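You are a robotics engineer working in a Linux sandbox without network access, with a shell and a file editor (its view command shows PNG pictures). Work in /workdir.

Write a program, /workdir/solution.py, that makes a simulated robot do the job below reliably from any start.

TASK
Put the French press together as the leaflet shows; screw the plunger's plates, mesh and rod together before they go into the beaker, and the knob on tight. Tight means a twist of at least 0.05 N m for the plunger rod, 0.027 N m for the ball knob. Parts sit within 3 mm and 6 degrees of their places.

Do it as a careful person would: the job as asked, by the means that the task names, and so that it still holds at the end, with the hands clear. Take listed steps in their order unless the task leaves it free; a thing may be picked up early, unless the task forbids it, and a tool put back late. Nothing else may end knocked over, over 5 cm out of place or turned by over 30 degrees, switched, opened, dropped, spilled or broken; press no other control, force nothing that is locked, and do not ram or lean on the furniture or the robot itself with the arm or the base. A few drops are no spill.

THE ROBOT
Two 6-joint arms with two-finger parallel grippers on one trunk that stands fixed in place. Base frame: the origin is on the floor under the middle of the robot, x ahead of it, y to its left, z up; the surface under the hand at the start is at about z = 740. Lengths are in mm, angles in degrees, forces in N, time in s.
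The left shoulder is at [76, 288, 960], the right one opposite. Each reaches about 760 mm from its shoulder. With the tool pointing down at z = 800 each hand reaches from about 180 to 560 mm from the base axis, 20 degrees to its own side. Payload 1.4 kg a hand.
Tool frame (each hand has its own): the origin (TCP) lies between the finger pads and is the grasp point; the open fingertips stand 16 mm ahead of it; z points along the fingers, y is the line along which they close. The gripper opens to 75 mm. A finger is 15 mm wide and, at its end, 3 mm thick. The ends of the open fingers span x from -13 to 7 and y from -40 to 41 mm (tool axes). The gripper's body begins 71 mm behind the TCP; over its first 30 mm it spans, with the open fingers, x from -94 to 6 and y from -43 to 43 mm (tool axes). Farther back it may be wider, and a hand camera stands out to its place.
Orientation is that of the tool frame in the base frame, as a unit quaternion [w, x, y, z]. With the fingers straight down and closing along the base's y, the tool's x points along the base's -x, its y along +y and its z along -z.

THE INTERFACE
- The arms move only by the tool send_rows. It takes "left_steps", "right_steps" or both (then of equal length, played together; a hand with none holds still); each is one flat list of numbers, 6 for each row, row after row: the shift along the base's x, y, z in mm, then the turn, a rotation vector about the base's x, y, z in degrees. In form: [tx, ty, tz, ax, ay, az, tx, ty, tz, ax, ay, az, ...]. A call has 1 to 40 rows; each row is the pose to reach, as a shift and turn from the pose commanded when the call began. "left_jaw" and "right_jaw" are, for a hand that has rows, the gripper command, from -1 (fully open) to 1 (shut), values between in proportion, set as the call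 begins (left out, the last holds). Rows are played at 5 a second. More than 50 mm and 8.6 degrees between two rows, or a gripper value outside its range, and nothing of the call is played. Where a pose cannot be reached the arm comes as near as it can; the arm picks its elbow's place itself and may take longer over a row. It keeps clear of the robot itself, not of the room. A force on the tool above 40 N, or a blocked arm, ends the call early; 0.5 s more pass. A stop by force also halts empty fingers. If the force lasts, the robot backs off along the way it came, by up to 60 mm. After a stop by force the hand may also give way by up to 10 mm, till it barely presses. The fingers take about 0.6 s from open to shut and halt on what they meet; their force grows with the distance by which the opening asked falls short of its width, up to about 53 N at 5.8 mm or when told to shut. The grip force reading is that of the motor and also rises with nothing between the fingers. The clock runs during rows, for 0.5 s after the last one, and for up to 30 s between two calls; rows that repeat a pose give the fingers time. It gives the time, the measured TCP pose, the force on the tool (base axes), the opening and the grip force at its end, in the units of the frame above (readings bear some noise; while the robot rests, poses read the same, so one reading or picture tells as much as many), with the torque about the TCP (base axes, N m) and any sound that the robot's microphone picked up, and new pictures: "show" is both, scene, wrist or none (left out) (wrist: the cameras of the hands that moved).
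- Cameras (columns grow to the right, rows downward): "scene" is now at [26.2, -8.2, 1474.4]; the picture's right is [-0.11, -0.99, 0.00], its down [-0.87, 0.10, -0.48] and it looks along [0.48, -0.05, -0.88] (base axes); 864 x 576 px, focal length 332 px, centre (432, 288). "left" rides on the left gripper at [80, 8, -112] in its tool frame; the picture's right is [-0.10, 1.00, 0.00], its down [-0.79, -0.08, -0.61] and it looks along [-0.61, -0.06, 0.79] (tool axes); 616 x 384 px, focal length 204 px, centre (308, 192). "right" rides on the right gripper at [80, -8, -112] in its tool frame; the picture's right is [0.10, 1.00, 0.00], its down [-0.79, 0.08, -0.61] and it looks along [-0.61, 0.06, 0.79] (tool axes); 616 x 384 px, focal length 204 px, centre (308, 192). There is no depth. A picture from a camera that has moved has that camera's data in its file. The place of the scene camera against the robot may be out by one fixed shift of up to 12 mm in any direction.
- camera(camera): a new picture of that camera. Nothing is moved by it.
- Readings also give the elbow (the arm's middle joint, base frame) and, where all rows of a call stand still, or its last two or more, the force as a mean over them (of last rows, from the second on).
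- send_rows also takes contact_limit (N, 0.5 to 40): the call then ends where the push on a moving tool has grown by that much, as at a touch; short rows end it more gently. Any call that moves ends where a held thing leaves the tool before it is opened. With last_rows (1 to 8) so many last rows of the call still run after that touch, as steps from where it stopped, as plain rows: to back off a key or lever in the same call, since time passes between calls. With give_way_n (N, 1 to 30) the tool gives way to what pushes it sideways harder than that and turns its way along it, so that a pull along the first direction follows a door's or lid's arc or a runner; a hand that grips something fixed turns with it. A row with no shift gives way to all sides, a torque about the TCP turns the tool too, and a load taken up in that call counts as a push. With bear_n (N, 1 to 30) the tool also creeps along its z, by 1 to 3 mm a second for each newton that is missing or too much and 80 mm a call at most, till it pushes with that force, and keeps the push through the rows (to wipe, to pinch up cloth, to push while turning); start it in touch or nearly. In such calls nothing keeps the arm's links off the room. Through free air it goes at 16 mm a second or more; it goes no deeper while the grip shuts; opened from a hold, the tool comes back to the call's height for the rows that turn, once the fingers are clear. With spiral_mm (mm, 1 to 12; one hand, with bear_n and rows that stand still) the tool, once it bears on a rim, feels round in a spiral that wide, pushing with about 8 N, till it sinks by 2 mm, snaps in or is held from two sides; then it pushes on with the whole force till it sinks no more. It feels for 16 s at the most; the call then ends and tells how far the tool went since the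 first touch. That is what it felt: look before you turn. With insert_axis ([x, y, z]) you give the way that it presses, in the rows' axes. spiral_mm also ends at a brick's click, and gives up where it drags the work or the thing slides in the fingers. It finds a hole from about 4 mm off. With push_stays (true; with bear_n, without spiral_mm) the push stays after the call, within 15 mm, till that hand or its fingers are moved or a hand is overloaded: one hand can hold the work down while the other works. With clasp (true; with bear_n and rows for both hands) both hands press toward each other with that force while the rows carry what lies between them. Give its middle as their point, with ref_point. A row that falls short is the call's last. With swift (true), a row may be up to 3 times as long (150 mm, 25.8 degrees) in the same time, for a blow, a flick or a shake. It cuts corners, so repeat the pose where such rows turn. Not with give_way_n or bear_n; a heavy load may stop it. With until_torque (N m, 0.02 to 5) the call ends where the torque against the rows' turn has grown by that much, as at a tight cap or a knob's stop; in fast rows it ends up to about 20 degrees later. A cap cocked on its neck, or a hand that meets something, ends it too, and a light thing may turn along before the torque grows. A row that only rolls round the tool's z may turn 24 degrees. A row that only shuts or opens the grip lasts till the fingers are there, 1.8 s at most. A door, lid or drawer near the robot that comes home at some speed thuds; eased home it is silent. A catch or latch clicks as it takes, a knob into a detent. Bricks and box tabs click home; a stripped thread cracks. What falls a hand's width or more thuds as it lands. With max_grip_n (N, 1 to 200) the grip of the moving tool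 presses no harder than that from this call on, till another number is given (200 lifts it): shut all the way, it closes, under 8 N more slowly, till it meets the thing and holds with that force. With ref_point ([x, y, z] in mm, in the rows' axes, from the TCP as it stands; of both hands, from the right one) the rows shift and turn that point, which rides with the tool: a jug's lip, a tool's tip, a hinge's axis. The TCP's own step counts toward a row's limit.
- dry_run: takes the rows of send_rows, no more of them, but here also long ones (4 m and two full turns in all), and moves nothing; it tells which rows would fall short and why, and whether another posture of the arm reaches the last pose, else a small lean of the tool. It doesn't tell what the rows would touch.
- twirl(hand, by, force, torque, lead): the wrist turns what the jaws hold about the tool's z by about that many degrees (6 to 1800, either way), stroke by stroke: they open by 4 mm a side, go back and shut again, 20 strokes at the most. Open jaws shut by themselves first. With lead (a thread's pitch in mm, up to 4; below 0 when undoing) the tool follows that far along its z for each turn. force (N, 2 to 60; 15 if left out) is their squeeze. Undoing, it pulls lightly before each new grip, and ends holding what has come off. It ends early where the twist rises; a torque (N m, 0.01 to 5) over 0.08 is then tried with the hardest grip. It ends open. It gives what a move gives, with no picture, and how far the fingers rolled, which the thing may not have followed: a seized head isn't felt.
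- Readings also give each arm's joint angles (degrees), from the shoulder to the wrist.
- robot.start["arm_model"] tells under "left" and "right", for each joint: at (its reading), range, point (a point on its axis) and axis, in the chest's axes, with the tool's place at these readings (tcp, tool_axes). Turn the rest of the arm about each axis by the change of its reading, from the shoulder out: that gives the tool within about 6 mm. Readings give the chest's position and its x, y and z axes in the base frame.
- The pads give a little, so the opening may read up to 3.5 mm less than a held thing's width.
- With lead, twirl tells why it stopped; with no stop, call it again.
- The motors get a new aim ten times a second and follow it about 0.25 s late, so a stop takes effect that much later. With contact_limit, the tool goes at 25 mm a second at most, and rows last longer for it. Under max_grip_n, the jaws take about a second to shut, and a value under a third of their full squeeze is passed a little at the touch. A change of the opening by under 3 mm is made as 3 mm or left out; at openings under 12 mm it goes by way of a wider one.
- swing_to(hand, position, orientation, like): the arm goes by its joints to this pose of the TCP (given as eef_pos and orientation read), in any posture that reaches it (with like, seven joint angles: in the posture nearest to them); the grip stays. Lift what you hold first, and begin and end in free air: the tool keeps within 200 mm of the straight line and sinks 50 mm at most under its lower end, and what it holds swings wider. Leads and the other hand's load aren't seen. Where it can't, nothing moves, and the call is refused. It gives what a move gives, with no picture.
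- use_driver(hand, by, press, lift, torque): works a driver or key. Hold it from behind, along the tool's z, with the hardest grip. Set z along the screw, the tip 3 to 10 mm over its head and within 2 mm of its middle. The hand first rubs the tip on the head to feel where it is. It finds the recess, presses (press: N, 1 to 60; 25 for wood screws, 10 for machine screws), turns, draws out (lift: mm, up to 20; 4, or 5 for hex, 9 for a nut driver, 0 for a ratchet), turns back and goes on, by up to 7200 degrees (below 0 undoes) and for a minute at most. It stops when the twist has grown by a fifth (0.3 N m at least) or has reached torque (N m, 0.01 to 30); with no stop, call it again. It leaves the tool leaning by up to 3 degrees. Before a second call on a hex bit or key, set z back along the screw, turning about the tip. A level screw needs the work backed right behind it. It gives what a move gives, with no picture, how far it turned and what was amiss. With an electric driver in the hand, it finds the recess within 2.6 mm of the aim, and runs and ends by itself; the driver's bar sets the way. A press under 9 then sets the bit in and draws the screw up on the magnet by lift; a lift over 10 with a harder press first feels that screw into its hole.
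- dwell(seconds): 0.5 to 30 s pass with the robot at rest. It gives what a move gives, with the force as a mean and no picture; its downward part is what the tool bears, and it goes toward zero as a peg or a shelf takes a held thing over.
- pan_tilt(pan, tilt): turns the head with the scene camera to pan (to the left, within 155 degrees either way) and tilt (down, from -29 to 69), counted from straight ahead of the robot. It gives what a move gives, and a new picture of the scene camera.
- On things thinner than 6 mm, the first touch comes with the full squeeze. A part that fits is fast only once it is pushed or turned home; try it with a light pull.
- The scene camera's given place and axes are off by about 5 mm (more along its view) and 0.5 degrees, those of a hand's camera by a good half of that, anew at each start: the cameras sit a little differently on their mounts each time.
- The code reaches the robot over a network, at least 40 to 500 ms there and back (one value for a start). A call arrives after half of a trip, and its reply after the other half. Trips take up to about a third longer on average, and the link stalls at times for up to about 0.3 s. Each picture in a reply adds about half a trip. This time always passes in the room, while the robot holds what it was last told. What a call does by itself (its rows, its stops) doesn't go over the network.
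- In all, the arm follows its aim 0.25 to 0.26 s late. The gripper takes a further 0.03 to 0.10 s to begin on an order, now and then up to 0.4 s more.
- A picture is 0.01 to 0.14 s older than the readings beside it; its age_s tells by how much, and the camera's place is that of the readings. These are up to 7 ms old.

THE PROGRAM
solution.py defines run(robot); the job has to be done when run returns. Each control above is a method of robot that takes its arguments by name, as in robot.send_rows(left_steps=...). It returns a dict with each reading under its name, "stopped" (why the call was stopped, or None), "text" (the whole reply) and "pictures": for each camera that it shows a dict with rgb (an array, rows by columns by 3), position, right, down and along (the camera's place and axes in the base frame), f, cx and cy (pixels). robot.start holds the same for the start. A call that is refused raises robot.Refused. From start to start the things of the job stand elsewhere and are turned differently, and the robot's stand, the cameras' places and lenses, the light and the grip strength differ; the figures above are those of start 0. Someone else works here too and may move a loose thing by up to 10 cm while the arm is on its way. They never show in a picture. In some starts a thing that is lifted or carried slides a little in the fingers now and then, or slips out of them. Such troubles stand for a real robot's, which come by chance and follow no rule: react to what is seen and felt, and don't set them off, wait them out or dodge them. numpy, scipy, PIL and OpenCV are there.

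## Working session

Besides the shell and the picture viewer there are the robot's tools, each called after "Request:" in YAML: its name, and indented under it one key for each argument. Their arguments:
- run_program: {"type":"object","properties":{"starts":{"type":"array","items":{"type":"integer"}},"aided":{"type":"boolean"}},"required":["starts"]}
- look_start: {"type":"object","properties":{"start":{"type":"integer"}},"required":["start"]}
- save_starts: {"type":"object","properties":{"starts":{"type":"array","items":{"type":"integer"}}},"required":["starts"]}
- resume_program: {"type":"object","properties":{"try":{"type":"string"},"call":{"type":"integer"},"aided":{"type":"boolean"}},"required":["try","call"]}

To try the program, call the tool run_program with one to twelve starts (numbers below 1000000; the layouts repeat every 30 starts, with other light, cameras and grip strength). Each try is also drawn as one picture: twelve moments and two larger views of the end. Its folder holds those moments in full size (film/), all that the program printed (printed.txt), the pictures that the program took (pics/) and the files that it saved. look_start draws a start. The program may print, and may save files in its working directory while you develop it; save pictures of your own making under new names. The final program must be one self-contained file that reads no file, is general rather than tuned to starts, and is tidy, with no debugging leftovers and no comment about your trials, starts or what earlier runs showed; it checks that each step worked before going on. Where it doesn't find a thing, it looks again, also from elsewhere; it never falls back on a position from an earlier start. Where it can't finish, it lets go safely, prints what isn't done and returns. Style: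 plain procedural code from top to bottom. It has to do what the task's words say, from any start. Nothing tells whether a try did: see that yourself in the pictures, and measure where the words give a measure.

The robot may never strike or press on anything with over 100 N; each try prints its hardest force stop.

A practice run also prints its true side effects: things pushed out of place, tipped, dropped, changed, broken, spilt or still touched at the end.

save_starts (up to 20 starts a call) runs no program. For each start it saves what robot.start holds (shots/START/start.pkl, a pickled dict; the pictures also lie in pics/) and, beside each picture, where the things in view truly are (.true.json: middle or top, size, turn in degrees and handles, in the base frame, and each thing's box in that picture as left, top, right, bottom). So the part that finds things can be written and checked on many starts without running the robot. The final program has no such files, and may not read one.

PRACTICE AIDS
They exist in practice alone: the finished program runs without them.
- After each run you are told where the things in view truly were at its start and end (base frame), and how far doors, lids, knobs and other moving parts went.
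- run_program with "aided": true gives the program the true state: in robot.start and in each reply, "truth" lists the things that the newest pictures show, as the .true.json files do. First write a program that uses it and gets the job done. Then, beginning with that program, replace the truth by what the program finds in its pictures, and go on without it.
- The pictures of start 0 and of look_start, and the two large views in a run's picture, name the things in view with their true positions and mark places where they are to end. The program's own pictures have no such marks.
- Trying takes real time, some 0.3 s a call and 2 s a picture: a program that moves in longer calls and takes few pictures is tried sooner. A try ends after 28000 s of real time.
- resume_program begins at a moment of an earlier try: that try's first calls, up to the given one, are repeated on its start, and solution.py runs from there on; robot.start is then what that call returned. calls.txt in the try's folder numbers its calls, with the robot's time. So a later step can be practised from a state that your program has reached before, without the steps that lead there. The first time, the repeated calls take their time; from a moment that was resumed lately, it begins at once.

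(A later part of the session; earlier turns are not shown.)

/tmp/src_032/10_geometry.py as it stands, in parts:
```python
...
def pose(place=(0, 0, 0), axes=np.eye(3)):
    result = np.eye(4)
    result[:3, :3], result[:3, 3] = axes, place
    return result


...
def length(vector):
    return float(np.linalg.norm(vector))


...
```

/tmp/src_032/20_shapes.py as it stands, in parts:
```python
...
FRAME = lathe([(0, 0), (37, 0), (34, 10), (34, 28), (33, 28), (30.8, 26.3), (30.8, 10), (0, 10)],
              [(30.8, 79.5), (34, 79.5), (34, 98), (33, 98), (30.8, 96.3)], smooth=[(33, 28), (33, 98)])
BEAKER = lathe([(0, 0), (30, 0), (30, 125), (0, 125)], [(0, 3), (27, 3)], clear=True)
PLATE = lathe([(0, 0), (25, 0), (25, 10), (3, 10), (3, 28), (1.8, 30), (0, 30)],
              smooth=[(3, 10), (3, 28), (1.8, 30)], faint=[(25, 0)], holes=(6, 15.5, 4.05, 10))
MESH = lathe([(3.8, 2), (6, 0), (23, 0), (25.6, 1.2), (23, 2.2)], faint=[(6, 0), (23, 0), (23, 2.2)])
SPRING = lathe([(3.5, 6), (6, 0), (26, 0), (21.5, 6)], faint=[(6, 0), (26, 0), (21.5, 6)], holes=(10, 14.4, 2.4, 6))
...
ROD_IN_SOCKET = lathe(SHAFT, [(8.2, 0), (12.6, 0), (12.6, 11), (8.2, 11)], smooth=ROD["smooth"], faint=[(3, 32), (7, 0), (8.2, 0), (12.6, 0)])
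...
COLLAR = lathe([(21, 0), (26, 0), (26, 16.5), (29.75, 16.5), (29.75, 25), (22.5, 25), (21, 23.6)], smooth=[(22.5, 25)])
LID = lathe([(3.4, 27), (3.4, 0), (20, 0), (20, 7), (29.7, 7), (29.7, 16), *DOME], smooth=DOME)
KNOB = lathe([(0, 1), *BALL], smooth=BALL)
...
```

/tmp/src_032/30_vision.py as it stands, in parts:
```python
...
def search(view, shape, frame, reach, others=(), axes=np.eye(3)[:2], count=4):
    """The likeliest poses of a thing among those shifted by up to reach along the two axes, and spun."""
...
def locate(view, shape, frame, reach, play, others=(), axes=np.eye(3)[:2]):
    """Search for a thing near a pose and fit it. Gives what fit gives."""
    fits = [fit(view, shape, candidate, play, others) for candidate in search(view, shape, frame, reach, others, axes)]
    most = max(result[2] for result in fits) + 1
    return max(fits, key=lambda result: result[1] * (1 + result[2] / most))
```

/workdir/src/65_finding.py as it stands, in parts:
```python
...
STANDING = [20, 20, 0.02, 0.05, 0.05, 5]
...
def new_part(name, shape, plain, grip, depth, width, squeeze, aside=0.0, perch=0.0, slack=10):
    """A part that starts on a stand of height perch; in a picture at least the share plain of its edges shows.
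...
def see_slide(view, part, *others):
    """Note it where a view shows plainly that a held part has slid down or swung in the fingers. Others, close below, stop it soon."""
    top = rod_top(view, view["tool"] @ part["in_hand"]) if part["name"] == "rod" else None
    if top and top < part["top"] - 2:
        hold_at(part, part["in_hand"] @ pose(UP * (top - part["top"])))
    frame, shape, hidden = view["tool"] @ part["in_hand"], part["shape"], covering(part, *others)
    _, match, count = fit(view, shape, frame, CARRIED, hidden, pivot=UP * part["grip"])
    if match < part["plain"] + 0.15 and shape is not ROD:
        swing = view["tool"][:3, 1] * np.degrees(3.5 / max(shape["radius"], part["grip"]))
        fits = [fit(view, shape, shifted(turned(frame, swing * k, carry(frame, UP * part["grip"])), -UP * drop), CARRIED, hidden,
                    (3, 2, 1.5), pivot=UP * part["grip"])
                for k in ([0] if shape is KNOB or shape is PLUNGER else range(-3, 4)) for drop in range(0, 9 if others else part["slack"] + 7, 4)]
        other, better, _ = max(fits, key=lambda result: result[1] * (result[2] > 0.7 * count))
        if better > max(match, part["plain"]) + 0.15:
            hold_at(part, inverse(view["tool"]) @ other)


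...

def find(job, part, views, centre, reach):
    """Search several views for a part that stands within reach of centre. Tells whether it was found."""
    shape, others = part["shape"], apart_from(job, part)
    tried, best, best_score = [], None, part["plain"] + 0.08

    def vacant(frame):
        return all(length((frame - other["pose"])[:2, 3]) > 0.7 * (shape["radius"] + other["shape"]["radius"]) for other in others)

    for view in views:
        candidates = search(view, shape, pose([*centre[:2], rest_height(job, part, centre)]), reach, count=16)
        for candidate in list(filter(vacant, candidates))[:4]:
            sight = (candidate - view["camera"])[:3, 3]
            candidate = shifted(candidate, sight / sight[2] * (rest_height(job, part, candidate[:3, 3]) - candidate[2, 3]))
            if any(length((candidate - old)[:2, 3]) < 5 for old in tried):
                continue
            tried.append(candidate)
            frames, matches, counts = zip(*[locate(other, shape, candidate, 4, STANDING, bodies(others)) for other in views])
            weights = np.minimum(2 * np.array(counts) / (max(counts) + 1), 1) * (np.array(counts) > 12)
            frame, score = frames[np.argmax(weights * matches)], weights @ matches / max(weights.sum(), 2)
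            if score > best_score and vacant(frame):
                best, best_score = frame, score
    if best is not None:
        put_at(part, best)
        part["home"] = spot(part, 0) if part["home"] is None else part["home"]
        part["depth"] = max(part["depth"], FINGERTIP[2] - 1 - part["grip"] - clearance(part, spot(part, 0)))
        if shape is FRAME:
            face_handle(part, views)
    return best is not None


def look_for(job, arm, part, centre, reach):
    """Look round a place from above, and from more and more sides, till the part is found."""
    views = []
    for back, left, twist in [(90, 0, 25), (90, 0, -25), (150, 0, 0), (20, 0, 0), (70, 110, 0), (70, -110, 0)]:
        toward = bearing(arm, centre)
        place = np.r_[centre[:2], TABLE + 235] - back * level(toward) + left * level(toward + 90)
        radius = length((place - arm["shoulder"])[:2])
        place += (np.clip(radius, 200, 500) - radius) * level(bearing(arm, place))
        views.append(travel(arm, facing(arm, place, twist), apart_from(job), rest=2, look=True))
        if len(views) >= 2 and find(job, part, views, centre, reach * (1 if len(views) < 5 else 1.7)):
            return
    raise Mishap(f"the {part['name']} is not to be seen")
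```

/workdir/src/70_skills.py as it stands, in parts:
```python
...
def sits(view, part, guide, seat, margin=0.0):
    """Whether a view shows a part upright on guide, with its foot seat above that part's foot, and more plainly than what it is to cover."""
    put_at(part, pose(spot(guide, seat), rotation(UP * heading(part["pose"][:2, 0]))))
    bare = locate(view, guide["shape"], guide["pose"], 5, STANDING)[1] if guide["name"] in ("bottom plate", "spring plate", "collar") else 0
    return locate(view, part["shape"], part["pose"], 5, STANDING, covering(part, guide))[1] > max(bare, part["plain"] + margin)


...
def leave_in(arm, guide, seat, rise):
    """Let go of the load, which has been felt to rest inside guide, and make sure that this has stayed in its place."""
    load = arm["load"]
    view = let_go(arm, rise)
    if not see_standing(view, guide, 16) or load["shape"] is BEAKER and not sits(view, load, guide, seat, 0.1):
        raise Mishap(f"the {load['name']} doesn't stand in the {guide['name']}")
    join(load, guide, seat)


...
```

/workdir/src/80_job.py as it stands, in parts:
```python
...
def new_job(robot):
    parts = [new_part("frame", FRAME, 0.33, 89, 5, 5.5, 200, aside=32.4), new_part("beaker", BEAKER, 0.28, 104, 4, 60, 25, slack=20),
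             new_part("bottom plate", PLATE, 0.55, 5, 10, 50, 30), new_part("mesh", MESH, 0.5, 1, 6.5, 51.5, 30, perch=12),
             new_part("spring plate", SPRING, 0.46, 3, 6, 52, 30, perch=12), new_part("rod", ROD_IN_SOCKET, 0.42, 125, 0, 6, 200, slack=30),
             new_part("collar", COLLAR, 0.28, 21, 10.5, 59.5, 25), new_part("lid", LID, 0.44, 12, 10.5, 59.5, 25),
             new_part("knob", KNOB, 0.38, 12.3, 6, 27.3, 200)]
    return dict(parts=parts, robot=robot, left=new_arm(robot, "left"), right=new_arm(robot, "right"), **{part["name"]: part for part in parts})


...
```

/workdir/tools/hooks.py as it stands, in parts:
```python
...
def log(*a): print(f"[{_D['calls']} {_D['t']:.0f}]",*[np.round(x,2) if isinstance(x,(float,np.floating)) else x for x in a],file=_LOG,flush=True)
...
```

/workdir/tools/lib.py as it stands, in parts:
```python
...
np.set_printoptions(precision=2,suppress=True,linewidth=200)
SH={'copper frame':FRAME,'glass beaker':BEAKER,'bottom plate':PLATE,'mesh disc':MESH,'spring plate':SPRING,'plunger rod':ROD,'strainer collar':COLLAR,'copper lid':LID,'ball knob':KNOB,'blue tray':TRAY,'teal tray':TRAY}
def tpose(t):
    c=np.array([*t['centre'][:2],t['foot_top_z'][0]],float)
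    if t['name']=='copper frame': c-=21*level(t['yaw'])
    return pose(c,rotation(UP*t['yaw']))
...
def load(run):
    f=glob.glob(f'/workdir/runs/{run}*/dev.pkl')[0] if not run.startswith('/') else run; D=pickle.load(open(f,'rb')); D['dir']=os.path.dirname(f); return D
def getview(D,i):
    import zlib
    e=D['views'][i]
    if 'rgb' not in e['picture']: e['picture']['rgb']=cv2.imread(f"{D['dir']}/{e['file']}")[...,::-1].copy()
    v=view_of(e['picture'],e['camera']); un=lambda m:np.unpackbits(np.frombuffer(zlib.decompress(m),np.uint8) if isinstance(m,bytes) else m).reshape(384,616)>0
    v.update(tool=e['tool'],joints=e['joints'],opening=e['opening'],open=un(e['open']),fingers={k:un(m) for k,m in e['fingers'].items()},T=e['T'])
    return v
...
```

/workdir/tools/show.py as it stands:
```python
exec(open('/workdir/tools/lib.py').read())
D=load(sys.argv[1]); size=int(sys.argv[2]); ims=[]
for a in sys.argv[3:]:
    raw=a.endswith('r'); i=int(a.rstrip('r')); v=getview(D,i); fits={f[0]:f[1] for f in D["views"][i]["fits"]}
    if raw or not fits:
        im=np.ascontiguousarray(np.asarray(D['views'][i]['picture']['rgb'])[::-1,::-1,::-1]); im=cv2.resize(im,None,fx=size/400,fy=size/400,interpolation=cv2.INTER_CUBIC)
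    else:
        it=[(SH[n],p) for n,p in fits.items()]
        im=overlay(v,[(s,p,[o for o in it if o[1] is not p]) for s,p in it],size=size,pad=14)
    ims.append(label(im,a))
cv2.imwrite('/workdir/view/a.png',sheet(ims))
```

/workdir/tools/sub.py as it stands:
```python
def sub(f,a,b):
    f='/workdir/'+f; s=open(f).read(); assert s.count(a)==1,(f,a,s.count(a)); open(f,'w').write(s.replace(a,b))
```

View /workdir/view/a.png

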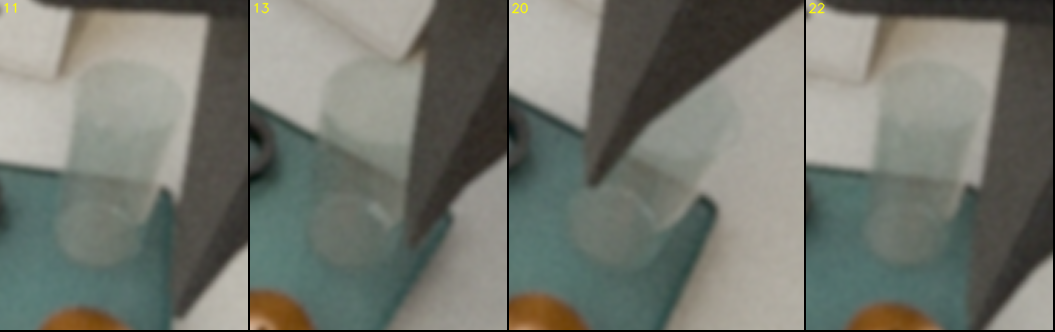

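```bash
cd /workdir && cat > /tmp/margins.py <<'EOF'
import glob,re,collections,numpy as np
M=collections.defaultdict(list)
for f in sorted(glob.glob('/workdir/runs/02[89]_*/log.txt')+glob.glob('/workdir/runs/03[1246]_*/log.txt')):
    name=f.split('/')[-2]; per=collections.defaultdict(list)
    for l in open(f):
        m=re.search(r' v(\d+) stand ([a-z ]+) \[([^\]]+)\] m (\S+) (\d+) .*\| (\S+) (\S+) (\S+) t(\d+)',l)
        if m:
            p=np.array(m[3].split(),float); t=np.array([m[6],m[7],m[8]],float)
            if np.linalg.norm((p-t)[:2])<9 and int(m[9])<3 and abs(p[2]-t[2])<4: per[m[2]].append(float(m[4]))
    for k,v in per.items(): M[k].append((min(v),np.median(v),name[:3]+'_'+name[9:]))
for k,v in M.items():
    v.sort(); print(k,len(v),'median',np.median([x[1] for x in v]),[(a,round(b,2),n) for a,b,n in v[:6]])
EOF
python3 /tmp/margins.py | sed 's/np.float64//g'
cat > /tmp/findscore.py <<'EOF'
exec(open('/workdir/tools/lib.py').read())
import re
N={'lid':'copper lid','collar':'strainer collar','knob':'ball knob','beaker':'glass beaker','bottom plate':'bottom plate','spring plate':'spring plate','rod':'plunger rod','mesh':'mesh disc','frame':'copper frame'}
S={'lid':LID,'collar':COLLAR,'knob':KNOB,'beaker':BEAKER,'bottom plate':PLATE,'spring plate':SPRING,'rod':ROD_IN_SOCKET,'mesh':MESH,'frame':FRAME}
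runs=sorted(glob.glob('/workdir/runs/02[89]_*')+glob.glob('/workdir/runs/03[1246]_*'))[int(sys.argv[1])::2]
out={}
for r in runs:
    name=r.split('/')[-1]; D=load(name); res={}; known=[]
    for l in open(r+'/log.txt'):
        m=re.search(r'find ([a-z ]+) (True|False) \[([\d, ]+)\] .*\| (\S+) (\S+) (\S+)',l)
        if m and m[1] not in res:
            views=[getview(D,int(i)) for i in m[3].split(',')]; t=pose(np.array([m[4],m[5],m[6]],float)); sh=S[m[1]]
            c=search(views[0],sh,t,8,count=1)[0]
            fr,ma,co=zip(*[locate(o,sh,t,4,STANDING,known) for o in views]); w=np.minimum(2*np.array(co)/(max(co)+1),1)*(np.array(co)>12)
            res[m[1]]=round(float(w@ma/max(w.sum(),2)),2); known.append((sh,t)); res['g'+('L' if len(known)<5 else 'R')]=round(views[0]['grain'],2)
    out[name]=res
pickle.dump(out,open('/tmp/fs%s.pkl'%sys.argv[1],'wb'))
EOF
python3 /tmp/findscore.py 0 & python3 /tmp/findscore.py 1; wait; python3 - <<'EOF'
import pickle,numpy as np
o={**pickle.load(open('/tmp/fs0.pkl','rb')),**pickle.load(open('/tmp/fs1.pkl','rb'))}
for k in list(o.values())[0]:
    v=sorted((r[k],n[9:]) for n,r in o.items() if k in r); print(k,v[:7],v[len(v)//2][0],v[-1][0])
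EOF
```

```text
frame 72 median 0.6074999999999999 [(0.33, (0.63), '036_120'), (0.34, (0.5), '032_108'), (0.34, (0.62), '028_58'), (0.35, (0.58), '032_103'), (0.36, (0.52), '029_66'), (0.37, (0.48), '028_39')]
beaker 72 median 0.51 [(0.32, (0.34), '031_101'), (0.33, (0.33), '036_119'), (0.36, (0.36), '032_105'), (0.36, (0.38), '034_118'), (0.36, (0.41), '028_39'), (0.37, (0.42), '036_124')]
mesh 71 median 0.84 [(0.46, (0.91), '029_79'), (0.48, (0.72), '034_110'), (0.53, (0.68), '029_66'), (0.54, (0.74), '028_46'), (0.55, (0.68), '029_67'), (0.56, (0.7), '031_100')]
bottom plate 71 median 0.67 [(0.32, (0.57), '029_74'), (0.35, (0.39), '032_108'), (0.39, (0.47), '031_91'), (0.43, (0.59), '029_66'), (0.43, (0.68), '036_120'), (0.45, (0.52), '034_116')]
spring plate 71 median 0.97 [(0.4, (0.94), '028_42'), (0.45, (0.98), '032_107'), (0.55, (0.98), '028_48'), (0.55, (1.0), '031_94'), (0.56, (0.98), '029_73'), (0.62, (0.97), '029_79')]
rod 71 median 0.74 [(0.45, (0.5), '032_108'), (0.47, (0.59), '032_103'), (0.5, (0.64), '029_66'), (0.5, (0.66), '029_74'), (0.51, (0.59), '031_91'), (0.52, (0.7), '034_110')]
collar 68 median 0.7625 [(0.34, (0.6), '036_119'), (0.34, (0.7), '031_93'), (0.36, (0.62), '031_101'), (0.37, (0.58), '034_118'), (0.37, (0.7), '028_39'), (0.39, (0.72), '036_128')]
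lid 67 median 0.78 [(0.5, (0.7), '036_119'), (0.5, (0.73), '028_57'), (0.51, (0.68), '028_46'), (0.52, (0.68), '036_131'), (0.53, (0.68), '031_96'), (0.53, (0.69), '029_66')]
knob 66 median 0.8274999999999999 [(0.36, (0.49), '028_39'), (0.45, (0.49), '029_75'), (0.46, (0.48), '034_118'), (0.49, (0.49), '031_91'), (0.49, (0.59), '028_42'), (0.5, (0.61), '034_116')]Traceback (most recent call last):
  File "/tmp/findscore.py", line 8, in <module>
    name=r.split('/')[-1]; D=load(name); res={}; known=[]
                             ~~~~^^^^^^
  File "<string>", line 34, in load
EOFError: Ran out of input
Traceback (most recent call last):
  File "<stdin>", line 2, in <module>
FileNotFoundError: [Errno 2] No such file or directory: '/tmp/fs1.pkl'
```

```bash
cd /workdir && sed -i "s/name=r.split('\/')\[-1\]; D=load(name); res={}; known=\[\]/name=r.split('\/')[-1]; res={}; known=[]\n    if not os.path.exists(r+'\/dev.pkl') or os.path.getsize(r+'\/dev.pkl')==0: continue\n    D=load(name)/" /tmp/findscore.py; python3 /tmp/findscore.py 1; python3 - <<'EOF'
import pickle,numpy as np
o={**pickle.load(open('/tmp/fs0.pkl','rb')),**pickle.load(open('/tmp/fs1.pkl','rb'))}
for k in list(o.values())[0]:
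    v=sorted((r[k],n[9:]) for n,r in o.items() if k in r); print(k,v[:7],v[len(v)//2][0],v[-1][0])
print(sorted((r['gR'],r['beaker']) for r in o.values())[::3])
EOF
df -h /workdir | tail -1
```

```text
/dev/vda        252G   16G   66G  19% /Traceback (most recent call last):
  File "/tmp/findscore.py", line 10, in <module>
    D=load(name)
  File "<string>", line 34, in load
EOFError: Ran out of input
Traceback (most recent call last):
  File "<stdin>", line 2, in <module>
FileNotFoundError: [Errno 2] No such file or directory: '/tmp/fs1.pkl'
```

```bash
cd /workdir && ls -laS runs/*/dev.pkl | tail -4; sed -i "s/    D=load(name)/    try: D=load(r+'\/dev.pkl')\n    except Exception: continue/" /tmp/findscore.py; python3 /tmp/findscore.py 1; python3 - <<'EOF'
import pickle,numpy as np
o={**pickle.load(open('/tmp/fs0.pkl','rb')),**pickle.load(open('/tmp/fs1.pkl','rb'))}
for k in list(o.values())[0]:
    v=sorted((r[k],n[9:]) for n,r in o.items() if k in r); print(k,v[:7],v[len(v)//2][0],v[-1][0])
print(sorted((r['gR'],r['beaker']) for r in o.values())[::3])
EOF
```

```text
-rw-r--r-- 1 agent agent   4455909 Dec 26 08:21 runs/032_start81/dev.pkl
-rw-r--r-- 1 agent agent   4346017 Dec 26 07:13 runs/030_start64/dev.pkl
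-rw-r--r-- 1 agent agent   2272689 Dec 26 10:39 runs/035_start112/dev.pkl
-rw-r--r-- 1 agent agent   1503572 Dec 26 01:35 runs/015_start25/dev.pkl
bottom plate [(0.62, '42'), (0.7, '108'), (0.7, '74'), (0.7, '91'), (0.71, '103'), (0.72, '67'), (0.74, '110')] 0.89 0.99
gL [(0.76, '115'), (0.77, '68'), (0.77, '74'), (0.78, '113'), (0.78, '119'), (0.79, '128'), (0.8, '73')] 1.06 1.99
spring plate [(0.45, '42'), (0.52, '52'), (0.55, '79'), (0.64, '102'), (0.64, '108'), (0.68, '90'), (0.7, '120')] 0.9 0.99
rod [(0.45, '108'), (0.47, '42'), (0.48, '79'), (0.48, '91'), (0.53, '52'), (0.56, '67'), (0.58, '103')] 0.7 0.82
mesh [(0.53, '42'), (0.54, '108'), (0.64, '67'), (0.65, '124'), (0.66, '123'), (0.66, '91'), (0.69, '120')] 0.86 0.96
lid [(0.7, '119'), (0.7, '75'), (0.71, '109'), (0.72, '118'), (0.73, '93'), (0.74, '109'), (0.74, '120')] 0.83 0.94
gR [(0.78, '128'), (0.84, '125'), (0.85, '105'), (0.86, '48'), (0.86, '79'), (0.87, '127'), (0.87, '48')] 1.19 1.96
collar [(0.56, '118'), (0.58, '119'), (0.62, '124'), (0.62, '68'), (0.63, '80'), (0.64, '93'), (0.65, '75')] 0.74 0.86
knob [(0.84, '93'), (0.85, '118'), (0.88, '103'), (0.88, '42'), (0.89, '119'), (0.9, '101'), (0.9, '103')] 0.96 0.99
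beaker [(0.35, '119'), (0.41, '118'), (0.42, '124'), (0.43, '66'), (0.44, '42'), (0.44, '57'), (0.45, '75')] 0.57 0.75
frame [(0.39, '119'), (0.44, '66'), (0.45, '124'), (0.45, '75'), (0.46, '93'), (0.47, '118'), (0.48, '91')] 0.58 0.72
[(0.78, 0.6), (0.86, 0.53), (0.87, 0.63), (0.87, 0.65), (0.92, 0.52), (0.93, 0.66), (0.97, 0.71), (1.02, 0.53), (1.02, 0.57), (1.03, 0.53), (1.09, 0.57), (1.17, 0.5), (1.22, 0.67), (1.3, 0.48), (1.34, 0.56), (1.4, 0.41), (1.44, 0.51), (1.5, 0.61), (1.58, 0.57), (1.73, 0.6), (1.76, 0.58), (1.82, 0.48), (1.89, 0.48), (1.94, 0.56)]
```

```bash
cd /workdir && cat > /tmp/falsescore.py <<'EOF'
exec(open('/workdir/tools/lib.py').read())
import re,inspect
src=open('/workdir/src/65_finding.py').read(); a=src.index('def find(job'); b=src.index('def look_for')
s=src[a:b].replace('part["plain"] + 0.08','0').replace('return all(length','return length(frame[:2,3]-TRUE[:2])>part["shape"]["radius"]*0.6+8 and all(length').replace('    if best is not None:\n','    return best_score\n    if 0:\n')
exec(s)
P=dict(frame=FRAME,beaker=BEAKER,mesh=MESH,rod=ROD_IN_SOCKET,collar=COLLAR,lid=LID,knob=KNOB,**{'bottom plate':PLATE,'spring plate':SPRING})
runs=['036_start119','034_start118','036_start124','028_start42','032_start108','031_start91','029_start79','029_start66','036_start121','034_start115'][int(sys.argv[1])::2]
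for name in runs:
    D=load(name); res={}; T=D['views'][17]['T']
    parts={n:new_part(n,sh,0,5,5,5,5,perch=12*(n in('mesh','spring plate'))) for n,sh in P.items()}
    job=dict(parts=list(parts.values()),trays=[tpose(T['teal tray']),tpose(T['blue tray'])])
    for l in open(D['dir']+'/log.txt'):
        m=re.search(r'find ([a-z ]+) (True|False) \[([\d, ]+)\] .*\| (\S+) (\S+) (\S+)',l)
        if m and m[1] not in res:
            views=[getview(D,int(i)) for i in m[3].split(',')]; TRUE=np.array([m[4],m[5],m[6]],float)
            c=job['trays'][TRUE[1]>0][:3,3] if m[1]!='frame' else (job['trays'][0]+job['trays'][1])[:3,3]/2
            res[m[1]]=round(float(find(job,parts[m[1]],views,c,100 if m[1]!='frame' else 140)),2); parts[m[1]]['pose']=pose(TRUE)
    print(name,res,flush=True)
EOF
sed -i 's/job\[.trays.\]\[TRUE\[1\]>0\]/job["trays"][int(TRUE[1]>0)]/' /tmp/falsescore.py; python3 /tmp/falsescore.py 0 & python3 /tmp/falsescore.py 1; wait; grep -c "find.*False" runs/02[89]*/log.txt runs/03[1246]*/log.txt | grep -v ":0"
```

```text
034_start118 {'bottom plate': 0.58, 'spring plate': 0.38, 'rod': 0.26, 'mesh': 0.0, 'lid': 0.45, 'collar': 0.0, 'knob': 0.53, 'beaker': 0.23, 'frame': 0.2}
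036_start119 {'bottom plate': 0.7, 'spring plate': 0.46, 'rod': 0.28, 'mesh': 0.0, 'lid': 0.46, 'collar': 0.0, 'knob': 0.55, 'beaker': 0.19, 'frame': 0.24}
036_start124 {'bottom plate': 0.58, 'spring plate': 0.4, 'rod': 0.29, 'mesh': 0.0, 'lid': 0.51, 'collar': 0.0, 'knob': 0.56, 'beaker': 0.0, 'frame': 0.0}
028_start42 {'bottom plate': 0.49, 'spring plate': 0.0, 'rod': 0.34, 'mesh': 0.0, 'lid': 0.49, 'collar': 0.0, 'knob': 0.48, 'beaker': 0.23, 'frame': 0.0}
031_start91 {'bottom plate': 0.49, 'spring plate': 0.0, 'rod': 0.26, 'mesh': 0.0, 'lid': 0.5, 'collar': 0.0, 'knob': 0.42, 'beaker': 0.0, 'frame': 0.0}
032_start108 {'bottom plate': 0.45, 'spring plate': 0.0, 'rod': 0.23, 'mesh': 0.0, 'lid': 0.5, 'collar': 0.0, 'knob': 0.57, 'beaker': 0.0, 'frame': 0.0}
029_start79 {'bottom plate': 0.66, 'spring plate': 0.4, 'rod': 0.43, 'mesh': 0.0, 'lid': 0.54, 'collar': 0.0, 'knob': 0.7, 'beaker': 0.0, 'frame': 0.0}
029_start66 {'bottom plate': 0.52, 'spring plate': 0.3, 'rod': 0.22, 'mesh': 0.0, 'lid': 0.5, 'collar': 0.0, 'knob': 0.41, 'beaker': 0.0, 'frame': 0.24}
036_start121 {'bottom plate': 0.56, 'spring plate': 0.42, 'rod': 0.29, 'mesh': 0.0, 'lid': 0.56, 'collar': 0.0, 'knob': 0.43, 'beaker': 0.0, 'frame': 0.0}
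034_start115 {'bottom plate': 0.7, 'spring plate': 0.48, 'rod': 0.32, 'mesh': 0.0, 'lid': 0.54, 'collar': 0.0, 'knob': 0.54, 'beaker': 0.0, 'frame': 0.27}
runs/028_start48/log.txt:5
runs/029_start81/log.txt:5
runs/031_start91/log.txt:1
runs/032_start108/log.txt:1
runs/032_start81/log.txt:17
runs/034_start111/log.txt:10
runs/036_start119/log.txt:12
```

```bash
cd /workdir && cat > /tmp/margins2.py <<'EOF'
import glob,re,collections,numpy as np
M=collections.defaultdict(list)
for f in sorted(glob.glob('/workdir/runs/02[89]_*/log.txt')+glob.glob('/workdir/runs/03[1246]_*/log.txt')):
    name=f.split('/')[-2]; L=open(f).read().split('\n')
    for k,l in enumerate(L):
        m=re.search(r' v(\d+) stand ([a-z ]+) \[([^\]]+)\] m (\S+) (\d+) .*\| (\S+) (\S+) (\S+) t(\d+)',l)
        if not m: continue
        p=np.array(m[3].split(),float); t=np.array([m[6],m[7],m[8]],float)
        if not(np.linalg.norm((p-t)[:2])<12 and int(m[9])<3): continue
        kind=None
        if 'best_stance' in L[k-1]: kind='far'
        elif 'best_stance' in L[k-2] and 'stand' in L[k-1]: kind='mid'
        elif 'best_stance' in L[k-3] and 'stand' in L[k-1] and 'stand' in L[k-2]: kind='close'
        elif 'best_stance' in L[k-2] and 'held' in L[k-1]: kind='bring'
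        elif 'let_go' in L[k-1] or 'sits' in L[k-1]: kind='after'
        if kind: M[m[2],kind].append((float(m[4]),name[9:]))
for k,v in sorted(M.items()):
    v.sort(); print(k,len(v),v[len(v)//2][0],v[:4])
EOF
python3 /tmp/margins2.py
```

```text
('beaker', 'close') 74 0.52 [(0.32, '101'), (0.33, '119'), (0.36, '105'), (0.36, '39')]
('beaker', 'far') 72 0.52 [(0.33, '119'), (0.36, '118'), (0.37, '124'), (0.39, '104')]
('beaker', 'mid') 74 0.51 [(0.36, '101'), (0.36, '119'), (0.38, '116'), (0.38, '118')]
('bottom plate', 'bring') 70 0.86 [(0.62, '66'), (0.64, '108'), (0.69, '42'), (0.71, '74')]
('collar', 'after') 67 0.79 [(0.49, '101'), (0.55, '105'), (0.56, '131'), (0.58, '118')]
('collar', 'bring') 66 0.79 [(0.52, '131'), (0.53, '101'), (0.59, '105'), (0.62, '119')]
('collar', 'close') 68 0.55 [(0.34, '119'), (0.34, '93'), (0.36, '101'), (0.37, '118')]
('collar', 'far') 71 0.7 [(0.48, '97'), (0.49, '118'), (0.51, '68'), (0.51, '75')]
('collar', 'mid') 68 0.61 [(0.37, '101'), (0.39, '118'), (0.44, '131'), (0.46, '93')]
('frame', 'after') 207 0.63 [(0.38, '108'), (0.42, '109'), (0.43, '39'), (0.47, '103')]
('frame', 'bring') 202 0.59 [(0.34, '108'), (0.34, '58'), (0.37, '75'), (0.39, '39')]
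('frame', 'close') 72 0.66 [(0.38, '118'), (0.41, '108'), (0.49, '119'), (0.49, '75')]
('frame', 'far') 72 0.67 [(0.42, '118'), (0.43, '93'), (0.47, '119'), (0.48, '39')]
('frame', 'mid') 72 0.66 [(0.38, '118'), (0.47, '93'), (0.48, '119'), (0.49, '75')]
('knob', 'close') 69 0.67 [(0.36, '39'), (0.36, '39'), (0.37, '39'), (0.38, '39')]
('knob', 'far') 84 0.88 [(0.47, '39'), (0.48, '39'), (0.49, '39'), (0.49, '39')]
('knob', 'mid') 80 0.8 [(0.37, '39'), (0.4, '39'), (0.41, '39'), (0.41, '39')]
('lid', 'after') 66 0.87 [(0.58, '105'), (0.63, '131'), (0.66, '101'), (0.69, '46')]
('lid', 'bring') 65 0.83 [(0.51, '46'), (0.52, '131'), (0.56, '101'), (0.57, '105')]
('lid', 'close') 67 0.78 [(0.5, '119'), (0.5, '57'), (0.53, '66'), (0.55, '70')]
('lid', 'far') 69 0.8 [(0.61, '91'), (0.62, '75'), (0.63, '118'), (0.63, '119')]
('lid', 'mid') 67 0.79 [(0.51, '57'), (0.54, '70'), (0.57, '66'), (0.6, '119')]
('mesh', 'after') 71 0.85 [(0.54, '46'), (0.55, '66'), (0.55, '67'), (0.57, '108')]
('mesh', 'bring') 72 0.9 [(0.59, '74'), (0.6, '110'), (0.6, '66'), (0.62, '100')]
('mesh', 'close') 72 0.76 [(0.46, '79'), (0.48, '110'), (0.53, '66'), (0.55, '109')]
('mesh', 'far') 72 0.91 [(0.58, '66'), (0.64, '103'), (0.66, '46'), (0.67, '108')]
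('mesh', 'mid') 72 0.81 [(0.59, '46'), (0.6, '66'), (0.61, '103'), (0.62, '108')]
('rod', 'close') 143 0.72 [(0.46, '108'), (0.52, '110'), (0.53, '108'), (0.55, '66')]
('rod', 'far') 143 0.77 [(0.46, '108'), (0.5, '74'), (0.53, '67'), (0.54, '108')]
('rod', 'mid') 143 0.75 [(0.45, '108'), (0.47, '103'), (0.5, '66'), (0.51, '91')]
('spring plate', 'after') 71 0.94 [(0.81, '74'), (0.82, '108'), (0.82, '110'), (0.82, '91')]
('spring plate', 'bring') 72 0.99 [(0.93, '66'), (0.94, '108'), (0.94, '91'), (0.95, '118')]
('spring plate', 'close') 71 0.94 [(0.72, '108'), (0.81, '79'), (0.81, '91'), (0.83, '116')]
('spring plate', 'far') 71 0.97 [(0.79, '108'), (0.85, '67'), (0.87, '66'), (0.87, '97')]
('spring plate', 'mid') 71 0.95 [(0.77, '108'), (0.82, '97'), (0.84, '67'), (0.86, '90')]
```

```bash
cd /workdir && cat > /tmp/edit5.py <<'EOF'
exec(open('tools/sub.py').read())
sub('src/80_job.py',"FRAME, 0.33,","FRAME, 0.28,")
sub('src/80_job.py',"BEAKER, 0.28,","BEAKER, 0.25,")
sub('src/80_job.py',"PLATE, 0.55,","PLATE, 0.52,")
sub('src/80_job.py',"MESH, 0.5,","MESH, 0.48,")
sub('src/80_job.py',"ROD_IN_SOCKET, 0.42,","ROD_IN_SOCKET, 0.39,")
sub('src/65_finding.py','part["plain"] + 0.08','part["plain"] + 0.015 * (7 - len(views))')
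sub('src/65_finding.py','if match < part["plain"] + 0.15 and','if match < part["plain"] + 0.2 and')
sub('src/70_skills.py','not sits(view, load, guide, seat, 0.1)','not sits(view, load, guide, seat, 0.11)')
EOF
python3 /tmp/edit5.py; grep -h SLIDE -B2 -A1 runs/036_*/log.txt | grep -v '^--' | cut -c1-175; grep -B1 "SEAT_BEAKER" -h runs/036_*/log.txt | grep -c True; grep -h "take spring" -A200 runs/036_start131/log.txt | grep -B3 "feel_down mesh" | cut -c1-175
```

```text
[137 306]   v43 stand mesh [443.3 184.9 756. ] m 0.76 106  y 0 dz 1.2 | 445 190 756 t0 y-90
[138 309]   v44 held mesh [442.8 184.9 756. ] m 0.64 84  in [-3.9 -0.1  4.6] [-0.  -0.2] lean 0.0 op 49.5 | 444 191 756 t1 y-90
[140 313]   v45 SLIDE mesh [-3.9 -0.1  4.6] [-4.  -0.1  7.3] [ 0.4 -0.3]
[140 313]   v45 held mesh [440.2 185.6 782.1] m 0.74 83  in [-4.  -0.1  7.3] [ 0.6 -0.4] lean 0.2 op 49.5 | 442 192 784 t1 y-90
[464 992]   v155 stand rod [458.1 357.2 762. ] m 0.71 179  y 90 dz -0.9 | 459 358 762 t0 y31
[465 994]   v156 held rod [458.1 356.7 762. ] m 0.74 128  in [ 49.5  -0.4 102.1] [-26.1   0.2] lean 0.1 op 4.6 | 459 357 762 t0 y31
[467 998]   v157 SLIDE rod [ 49.5  -0.4 102.1] [ 59.3  -0.5 121.3] [-26.1   0.2]
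[467 998]   v157 held rod [451.1 356.6 786.9] m 0.76 122  in [ 58.4  -0.3 120.1] [-25.9   0.1] lean 1.3 op 4.6 | 453 357 785 t1 y33
[467 998] take rod  
[467 998] best_stance pitch 27 twist 0
[468 1003]   v158 SLIDE rod [ 58.4  -0.3 120.1] [ 59.5  -0.4 122.4] [-25.9   0.1]
[468 1003]   v158 held rod [374.8 -60.2 926.1] m 0.76 122  in [ 58.3  -0.4 121.5] [-25.7   0.1] lean 7.7 op 4.6 | 370 -55 924 t8 y-24
[132 254]   v43 stand mesh [548.2 244.9 756. ] m 0.78 104  y 0 dz 0.4 | 545 240 756 t0 y-90
[133 256]   v44 held mesh [547.7 245.6 756. ] m 0.69 81  in [-4.2 -0.2  5.2] [-9. -0.] lean 0.0 op 49.2 | 544 241 756 t1 y-90
[135 259]   v45 SLIDE mesh [-4.2 -0.2  5.2] [-3.9 -0.2  7.2] [-8.6  0.3]
[135 259]   v45 held mesh [545.  245.7 782.8] m 0.85 81  in [-4.  -0.2  7.1] [-8.3  0.6] lean 0.4 op 49.2 | 541 241 784 t1 y-90
[92 213]   v36 held beaker [329.5 -10.1 841.9] m 0.33 349  in [ 27.7  -0.7 100.8] [-17.4   0.1] lean 0.3 op 58.9 | 330 -16 839 t1 y-56
[92 213]   v36 stand frame [330.7 -11.4 740. ] m 0.56 417  y -39 dz -0.3 | 331 -17 740 t0 y-19
[97 218]   v37 SLIDE beaker [ 27.7  -0.7 100.8] [ 25.4  -1.5 104.1] [-15.8   0.6]
[97 218]   v37 held beaker [332.1  -9.1 840.3] m 0.48 342  in [ 25.5  -1.6 104. ] [-15.8   0.6] lean 1.3 op 58.9 | 329 -16 840 t1 y-56
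[145 277] take mesh  
[145 277] best_stance pitch 0 twist 0
[146 280]   v46 SLIDE mesh [-3.1 -0.6  6.6] [-3.2 -0.5  9.2] [ 7.5 -0.3]
[146 280]   v46 held mesh [461.5 344.7 793.8] m 0.71 79  in [-3.2 -0.5  9.1] [ 7.4 -0.3] lean 7.1 op 48.6 | 458 344 797 t0 y-103
[125 267]   v43 held mesh [510.  303.7 797.2] m 0.77 85  in [-4.1 -0.6  7.4] [-11.3   0.1] lean 0.1 op 50.5 | 510 303 798 t1 y-14
[125 267]   v43 stand bottom plate [490.5 287.5 744. ] m 0.9 180  y 32 dz 0.2 | 492 288 744 t0 y-88
[127 269]   v44 SLIDE mesh [-4.1 -0.6  7.4] [-4.4 -0.6  6.9] [-3.4  0.2]
[127 269]   v44 held mesh [491.6 287.7 786.6] m 0.67 85  in [-4.4 -0.6  6.8] [-3.3  0.4] lean 8.3 op 50.5 | 491 289 786 t4 y-16
12
[179 332]   v59 stand mesh [489.3 285.4 754. ] m 0.87 45  y 74 dz 1.6 | 491 288 754 t0 y-16
[184 336]   v60 held spring plate [488.9 285.2 779.1] m 0.4 92 NO! in [-1.3 -0.2  8.1] [-12.    0.4] lean 0.1 op 50.0 | 493 289 778 t1 y-40
[184 336]   v60 stand mesh [489.4 286.1 754. ] m 0.78 46  y 74 dz 1.7 | 491 288 754 t0 y-16
[191 345] feel_down mesh 18.19 
--
[202 354]   v64 stand mesh [489.8 288.2 754. ] m 0.8 44  y 74 dz 2.2 | 491 288 754 t0 y-16
[207 359]   v65 held spring plate [490.5 289.  777.9] m 0.36 92 NO! in [-1.3 -0.2  8.1] [-12.    0.4] lean 0.1 op 50.0 | 494 291 777 t0 y-40
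[207 359]   v65 stand mesh [489.5 288.  754. ] m 0.81 49  y 74 dz 2.1 | 491 288 754 t0 y-16
[213 366] feel_down mesh 19.55 
--
[228 379]   v70 stand mesh [490.  286.5 754. ] m 0.87 45  y 74 dz 1.3 | 491 288 754 t0 y-16
[233 384]   v71 held spring plate [490.7 285.5 778.7] m 0.35 92 NO! in [-1.3 -0.2  8.1] [-12.    0.4] lean 0.2 op 50.0 | 495 288 778 t1 y-40
[233 384]   v71 stand mesh [490.2 286.2 754. ] m 0.73 47  y 74 dz 2.3 | 491 288 754 t0 y-16
[237 389] feel_down mesh 19.95 
--
[251 401]   v76 stand mesh [490.2 287.6 754. ] m 0.93 46  y 74 dz 1.1 | 491 288 754 t0 y-16
[253 402]   v77 held spring plate [489.2 288.4 779.3] m 0.36 92 NO! in [-1.3 -0.2  8.1] [-12.    0.4] lean 0.3 op 50.0 | 493 290 778 t1 y-40
[253 402]   v77 stand mesh [490.2 287.7 754. ] m 0.94 46  y 74 dz 0.8 | 491 288 754 t0 y-16
[258 408] feel_down mesh 20.05 
--
[273 421]   v82 stand mesh [490.3 287.6 754. ] m 0.8 45  y 74 dz 2.0 | 491 288 754 t0 y-16
[276 424]   v83 held spring plate [487.8 288.5 779.1] m 0.37 92 NO! in [-1.3 -0.2  8.1] [-12.    0.4] lean 0.2 op 50.0 | 492 291 778 t1 y-40
[276 424]   v83 stand mesh [490.1 287.4 754. ] m 0.74 45  y 74 dz 2.4 | 491 288 754 t0 y-16
[281 430] feel_down mesh 19.86 
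--
[298 446]   v88 stand mesh [490.5 286.3 754. ] m 0.82 46  y 74 dz 1.6 | 491 288 754 t0 y-16
[300 448]   v89 held spring plate [491.9 285.8 779.6] m 0.36 92 NO! in [-1.3 -0.2  8.1] [-12.    0.4] lean 0.1 op 50.0 | 496 289 778 t1 y-40
[300 448]   v89 stand mesh [490.5 287.  754. ] m 0.8 46  y 74 dz 1.6 | 491 288 754 t0 y-16
[310 459] feel_down mesh 19.71 
--
[324 471]   v94 stand mesh [490.4 285.6 754. ] m 0.89 43  y 74 dz 2.2 | 491 288 754 t0 y-16
[328 475]   v95 held spring plate [488.8 283.7 778.9] m 0.37 92 NO! in [-1.3 -0.2  8.1] [-12.    0.4] lean 0.1 op 50.0 | 493 287 778 t1 y-41
[328 475]   v95 stand mesh [490.3 286.1 754. ] m 0.89 43  y 74 dz 1.6 | 491 288 754 t0 y-16
[334 482] feel_down mesh 10.89 
```

```bash
cd /workdir && grep -n "spring plate" runs/036_start131/log.txt | sed -n 2,12p | cut -c1-175; grep -c "held spring.*NO!" runs/036_*/log.txt | grep -v ":0"; python3 tools/show.py 036_start131 420 55 56 57 60
```

```text
87:[158 305]   v50 stand spring plate [585.1 198.3 756. ] m 0.99 89  y 55 dz 0.7 | 585 201 756 t0 y-88
88:[159 307]   v51 stand spring plate [584.2 199.6 756. ] m 0.99 91  y 56 dz -0.1 | 585 201 756 t0 y-88
89:[165 313]   v52 stand spring plate [584.1 198.9 756. ] m 1.0 92  y 55 dz 0.1 | 585 201 756 t0 y-88
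90:[166 316]   v53 held spring plate [583.7 198.8 756. ] m 1.0 92  in [-1.3 -0.2  8.1] [-12.1   0.2] lean 0.0 op 50.5 | 584 200 756 t1 y-89
91:[168 319]   v54 held spring plate [581.  199.3 783.1] m 0.99 92  in [-1.3 -0.2  8.1] [-12.    0.4] lean 1.0 op 50.5 | 581 201 781 t1 y-88
92:[168 319] take spring plate  
94:[169 322]   v55 held spring plate [513.9 299.4 795.2] m 0.38 92 NO! in [-1.3 -0.2  8.1] [-12.    0.4] lean 0.7 op 50.0 | 518 301 794 t1 y-41
96:[171 324]   v56 held spring plate [489.  288.1 784.9] m 0.37 92 NO! in [-1.3 -0.2  8.1] [-12.    0.4] lean 0.1 op 50.0 | 493 292 784 t0 y-40
98:[175 328]   v57 held spring plate [488.1 285.2 778.2] m 0.37 92 NO! in [-1.3 -0.2  8.1] [-12.    0.4] lean 0.2 op 50.0 | 492 289 778 t1 y-40
100:[177 330]   v58 held spring plate [488.1 285.2 778.1] m 0.37 92 NO! in [-1.3 -0.2  8.1] [-12.    0.4] lean 0.2 op 50.0 | 492 289 778 t1 y-40
102:[179 332]   v59 held spring plate [488.  285.1 778.2] m 0.35 92 NO! in [-1.3 -0.2  8.1] [-12.    0.4] lean 0.2 op 50.0 | 492 289 778 t1 y-40
runs/036_start121/log.txt:2
runs/036_start131/log.txt:41
```

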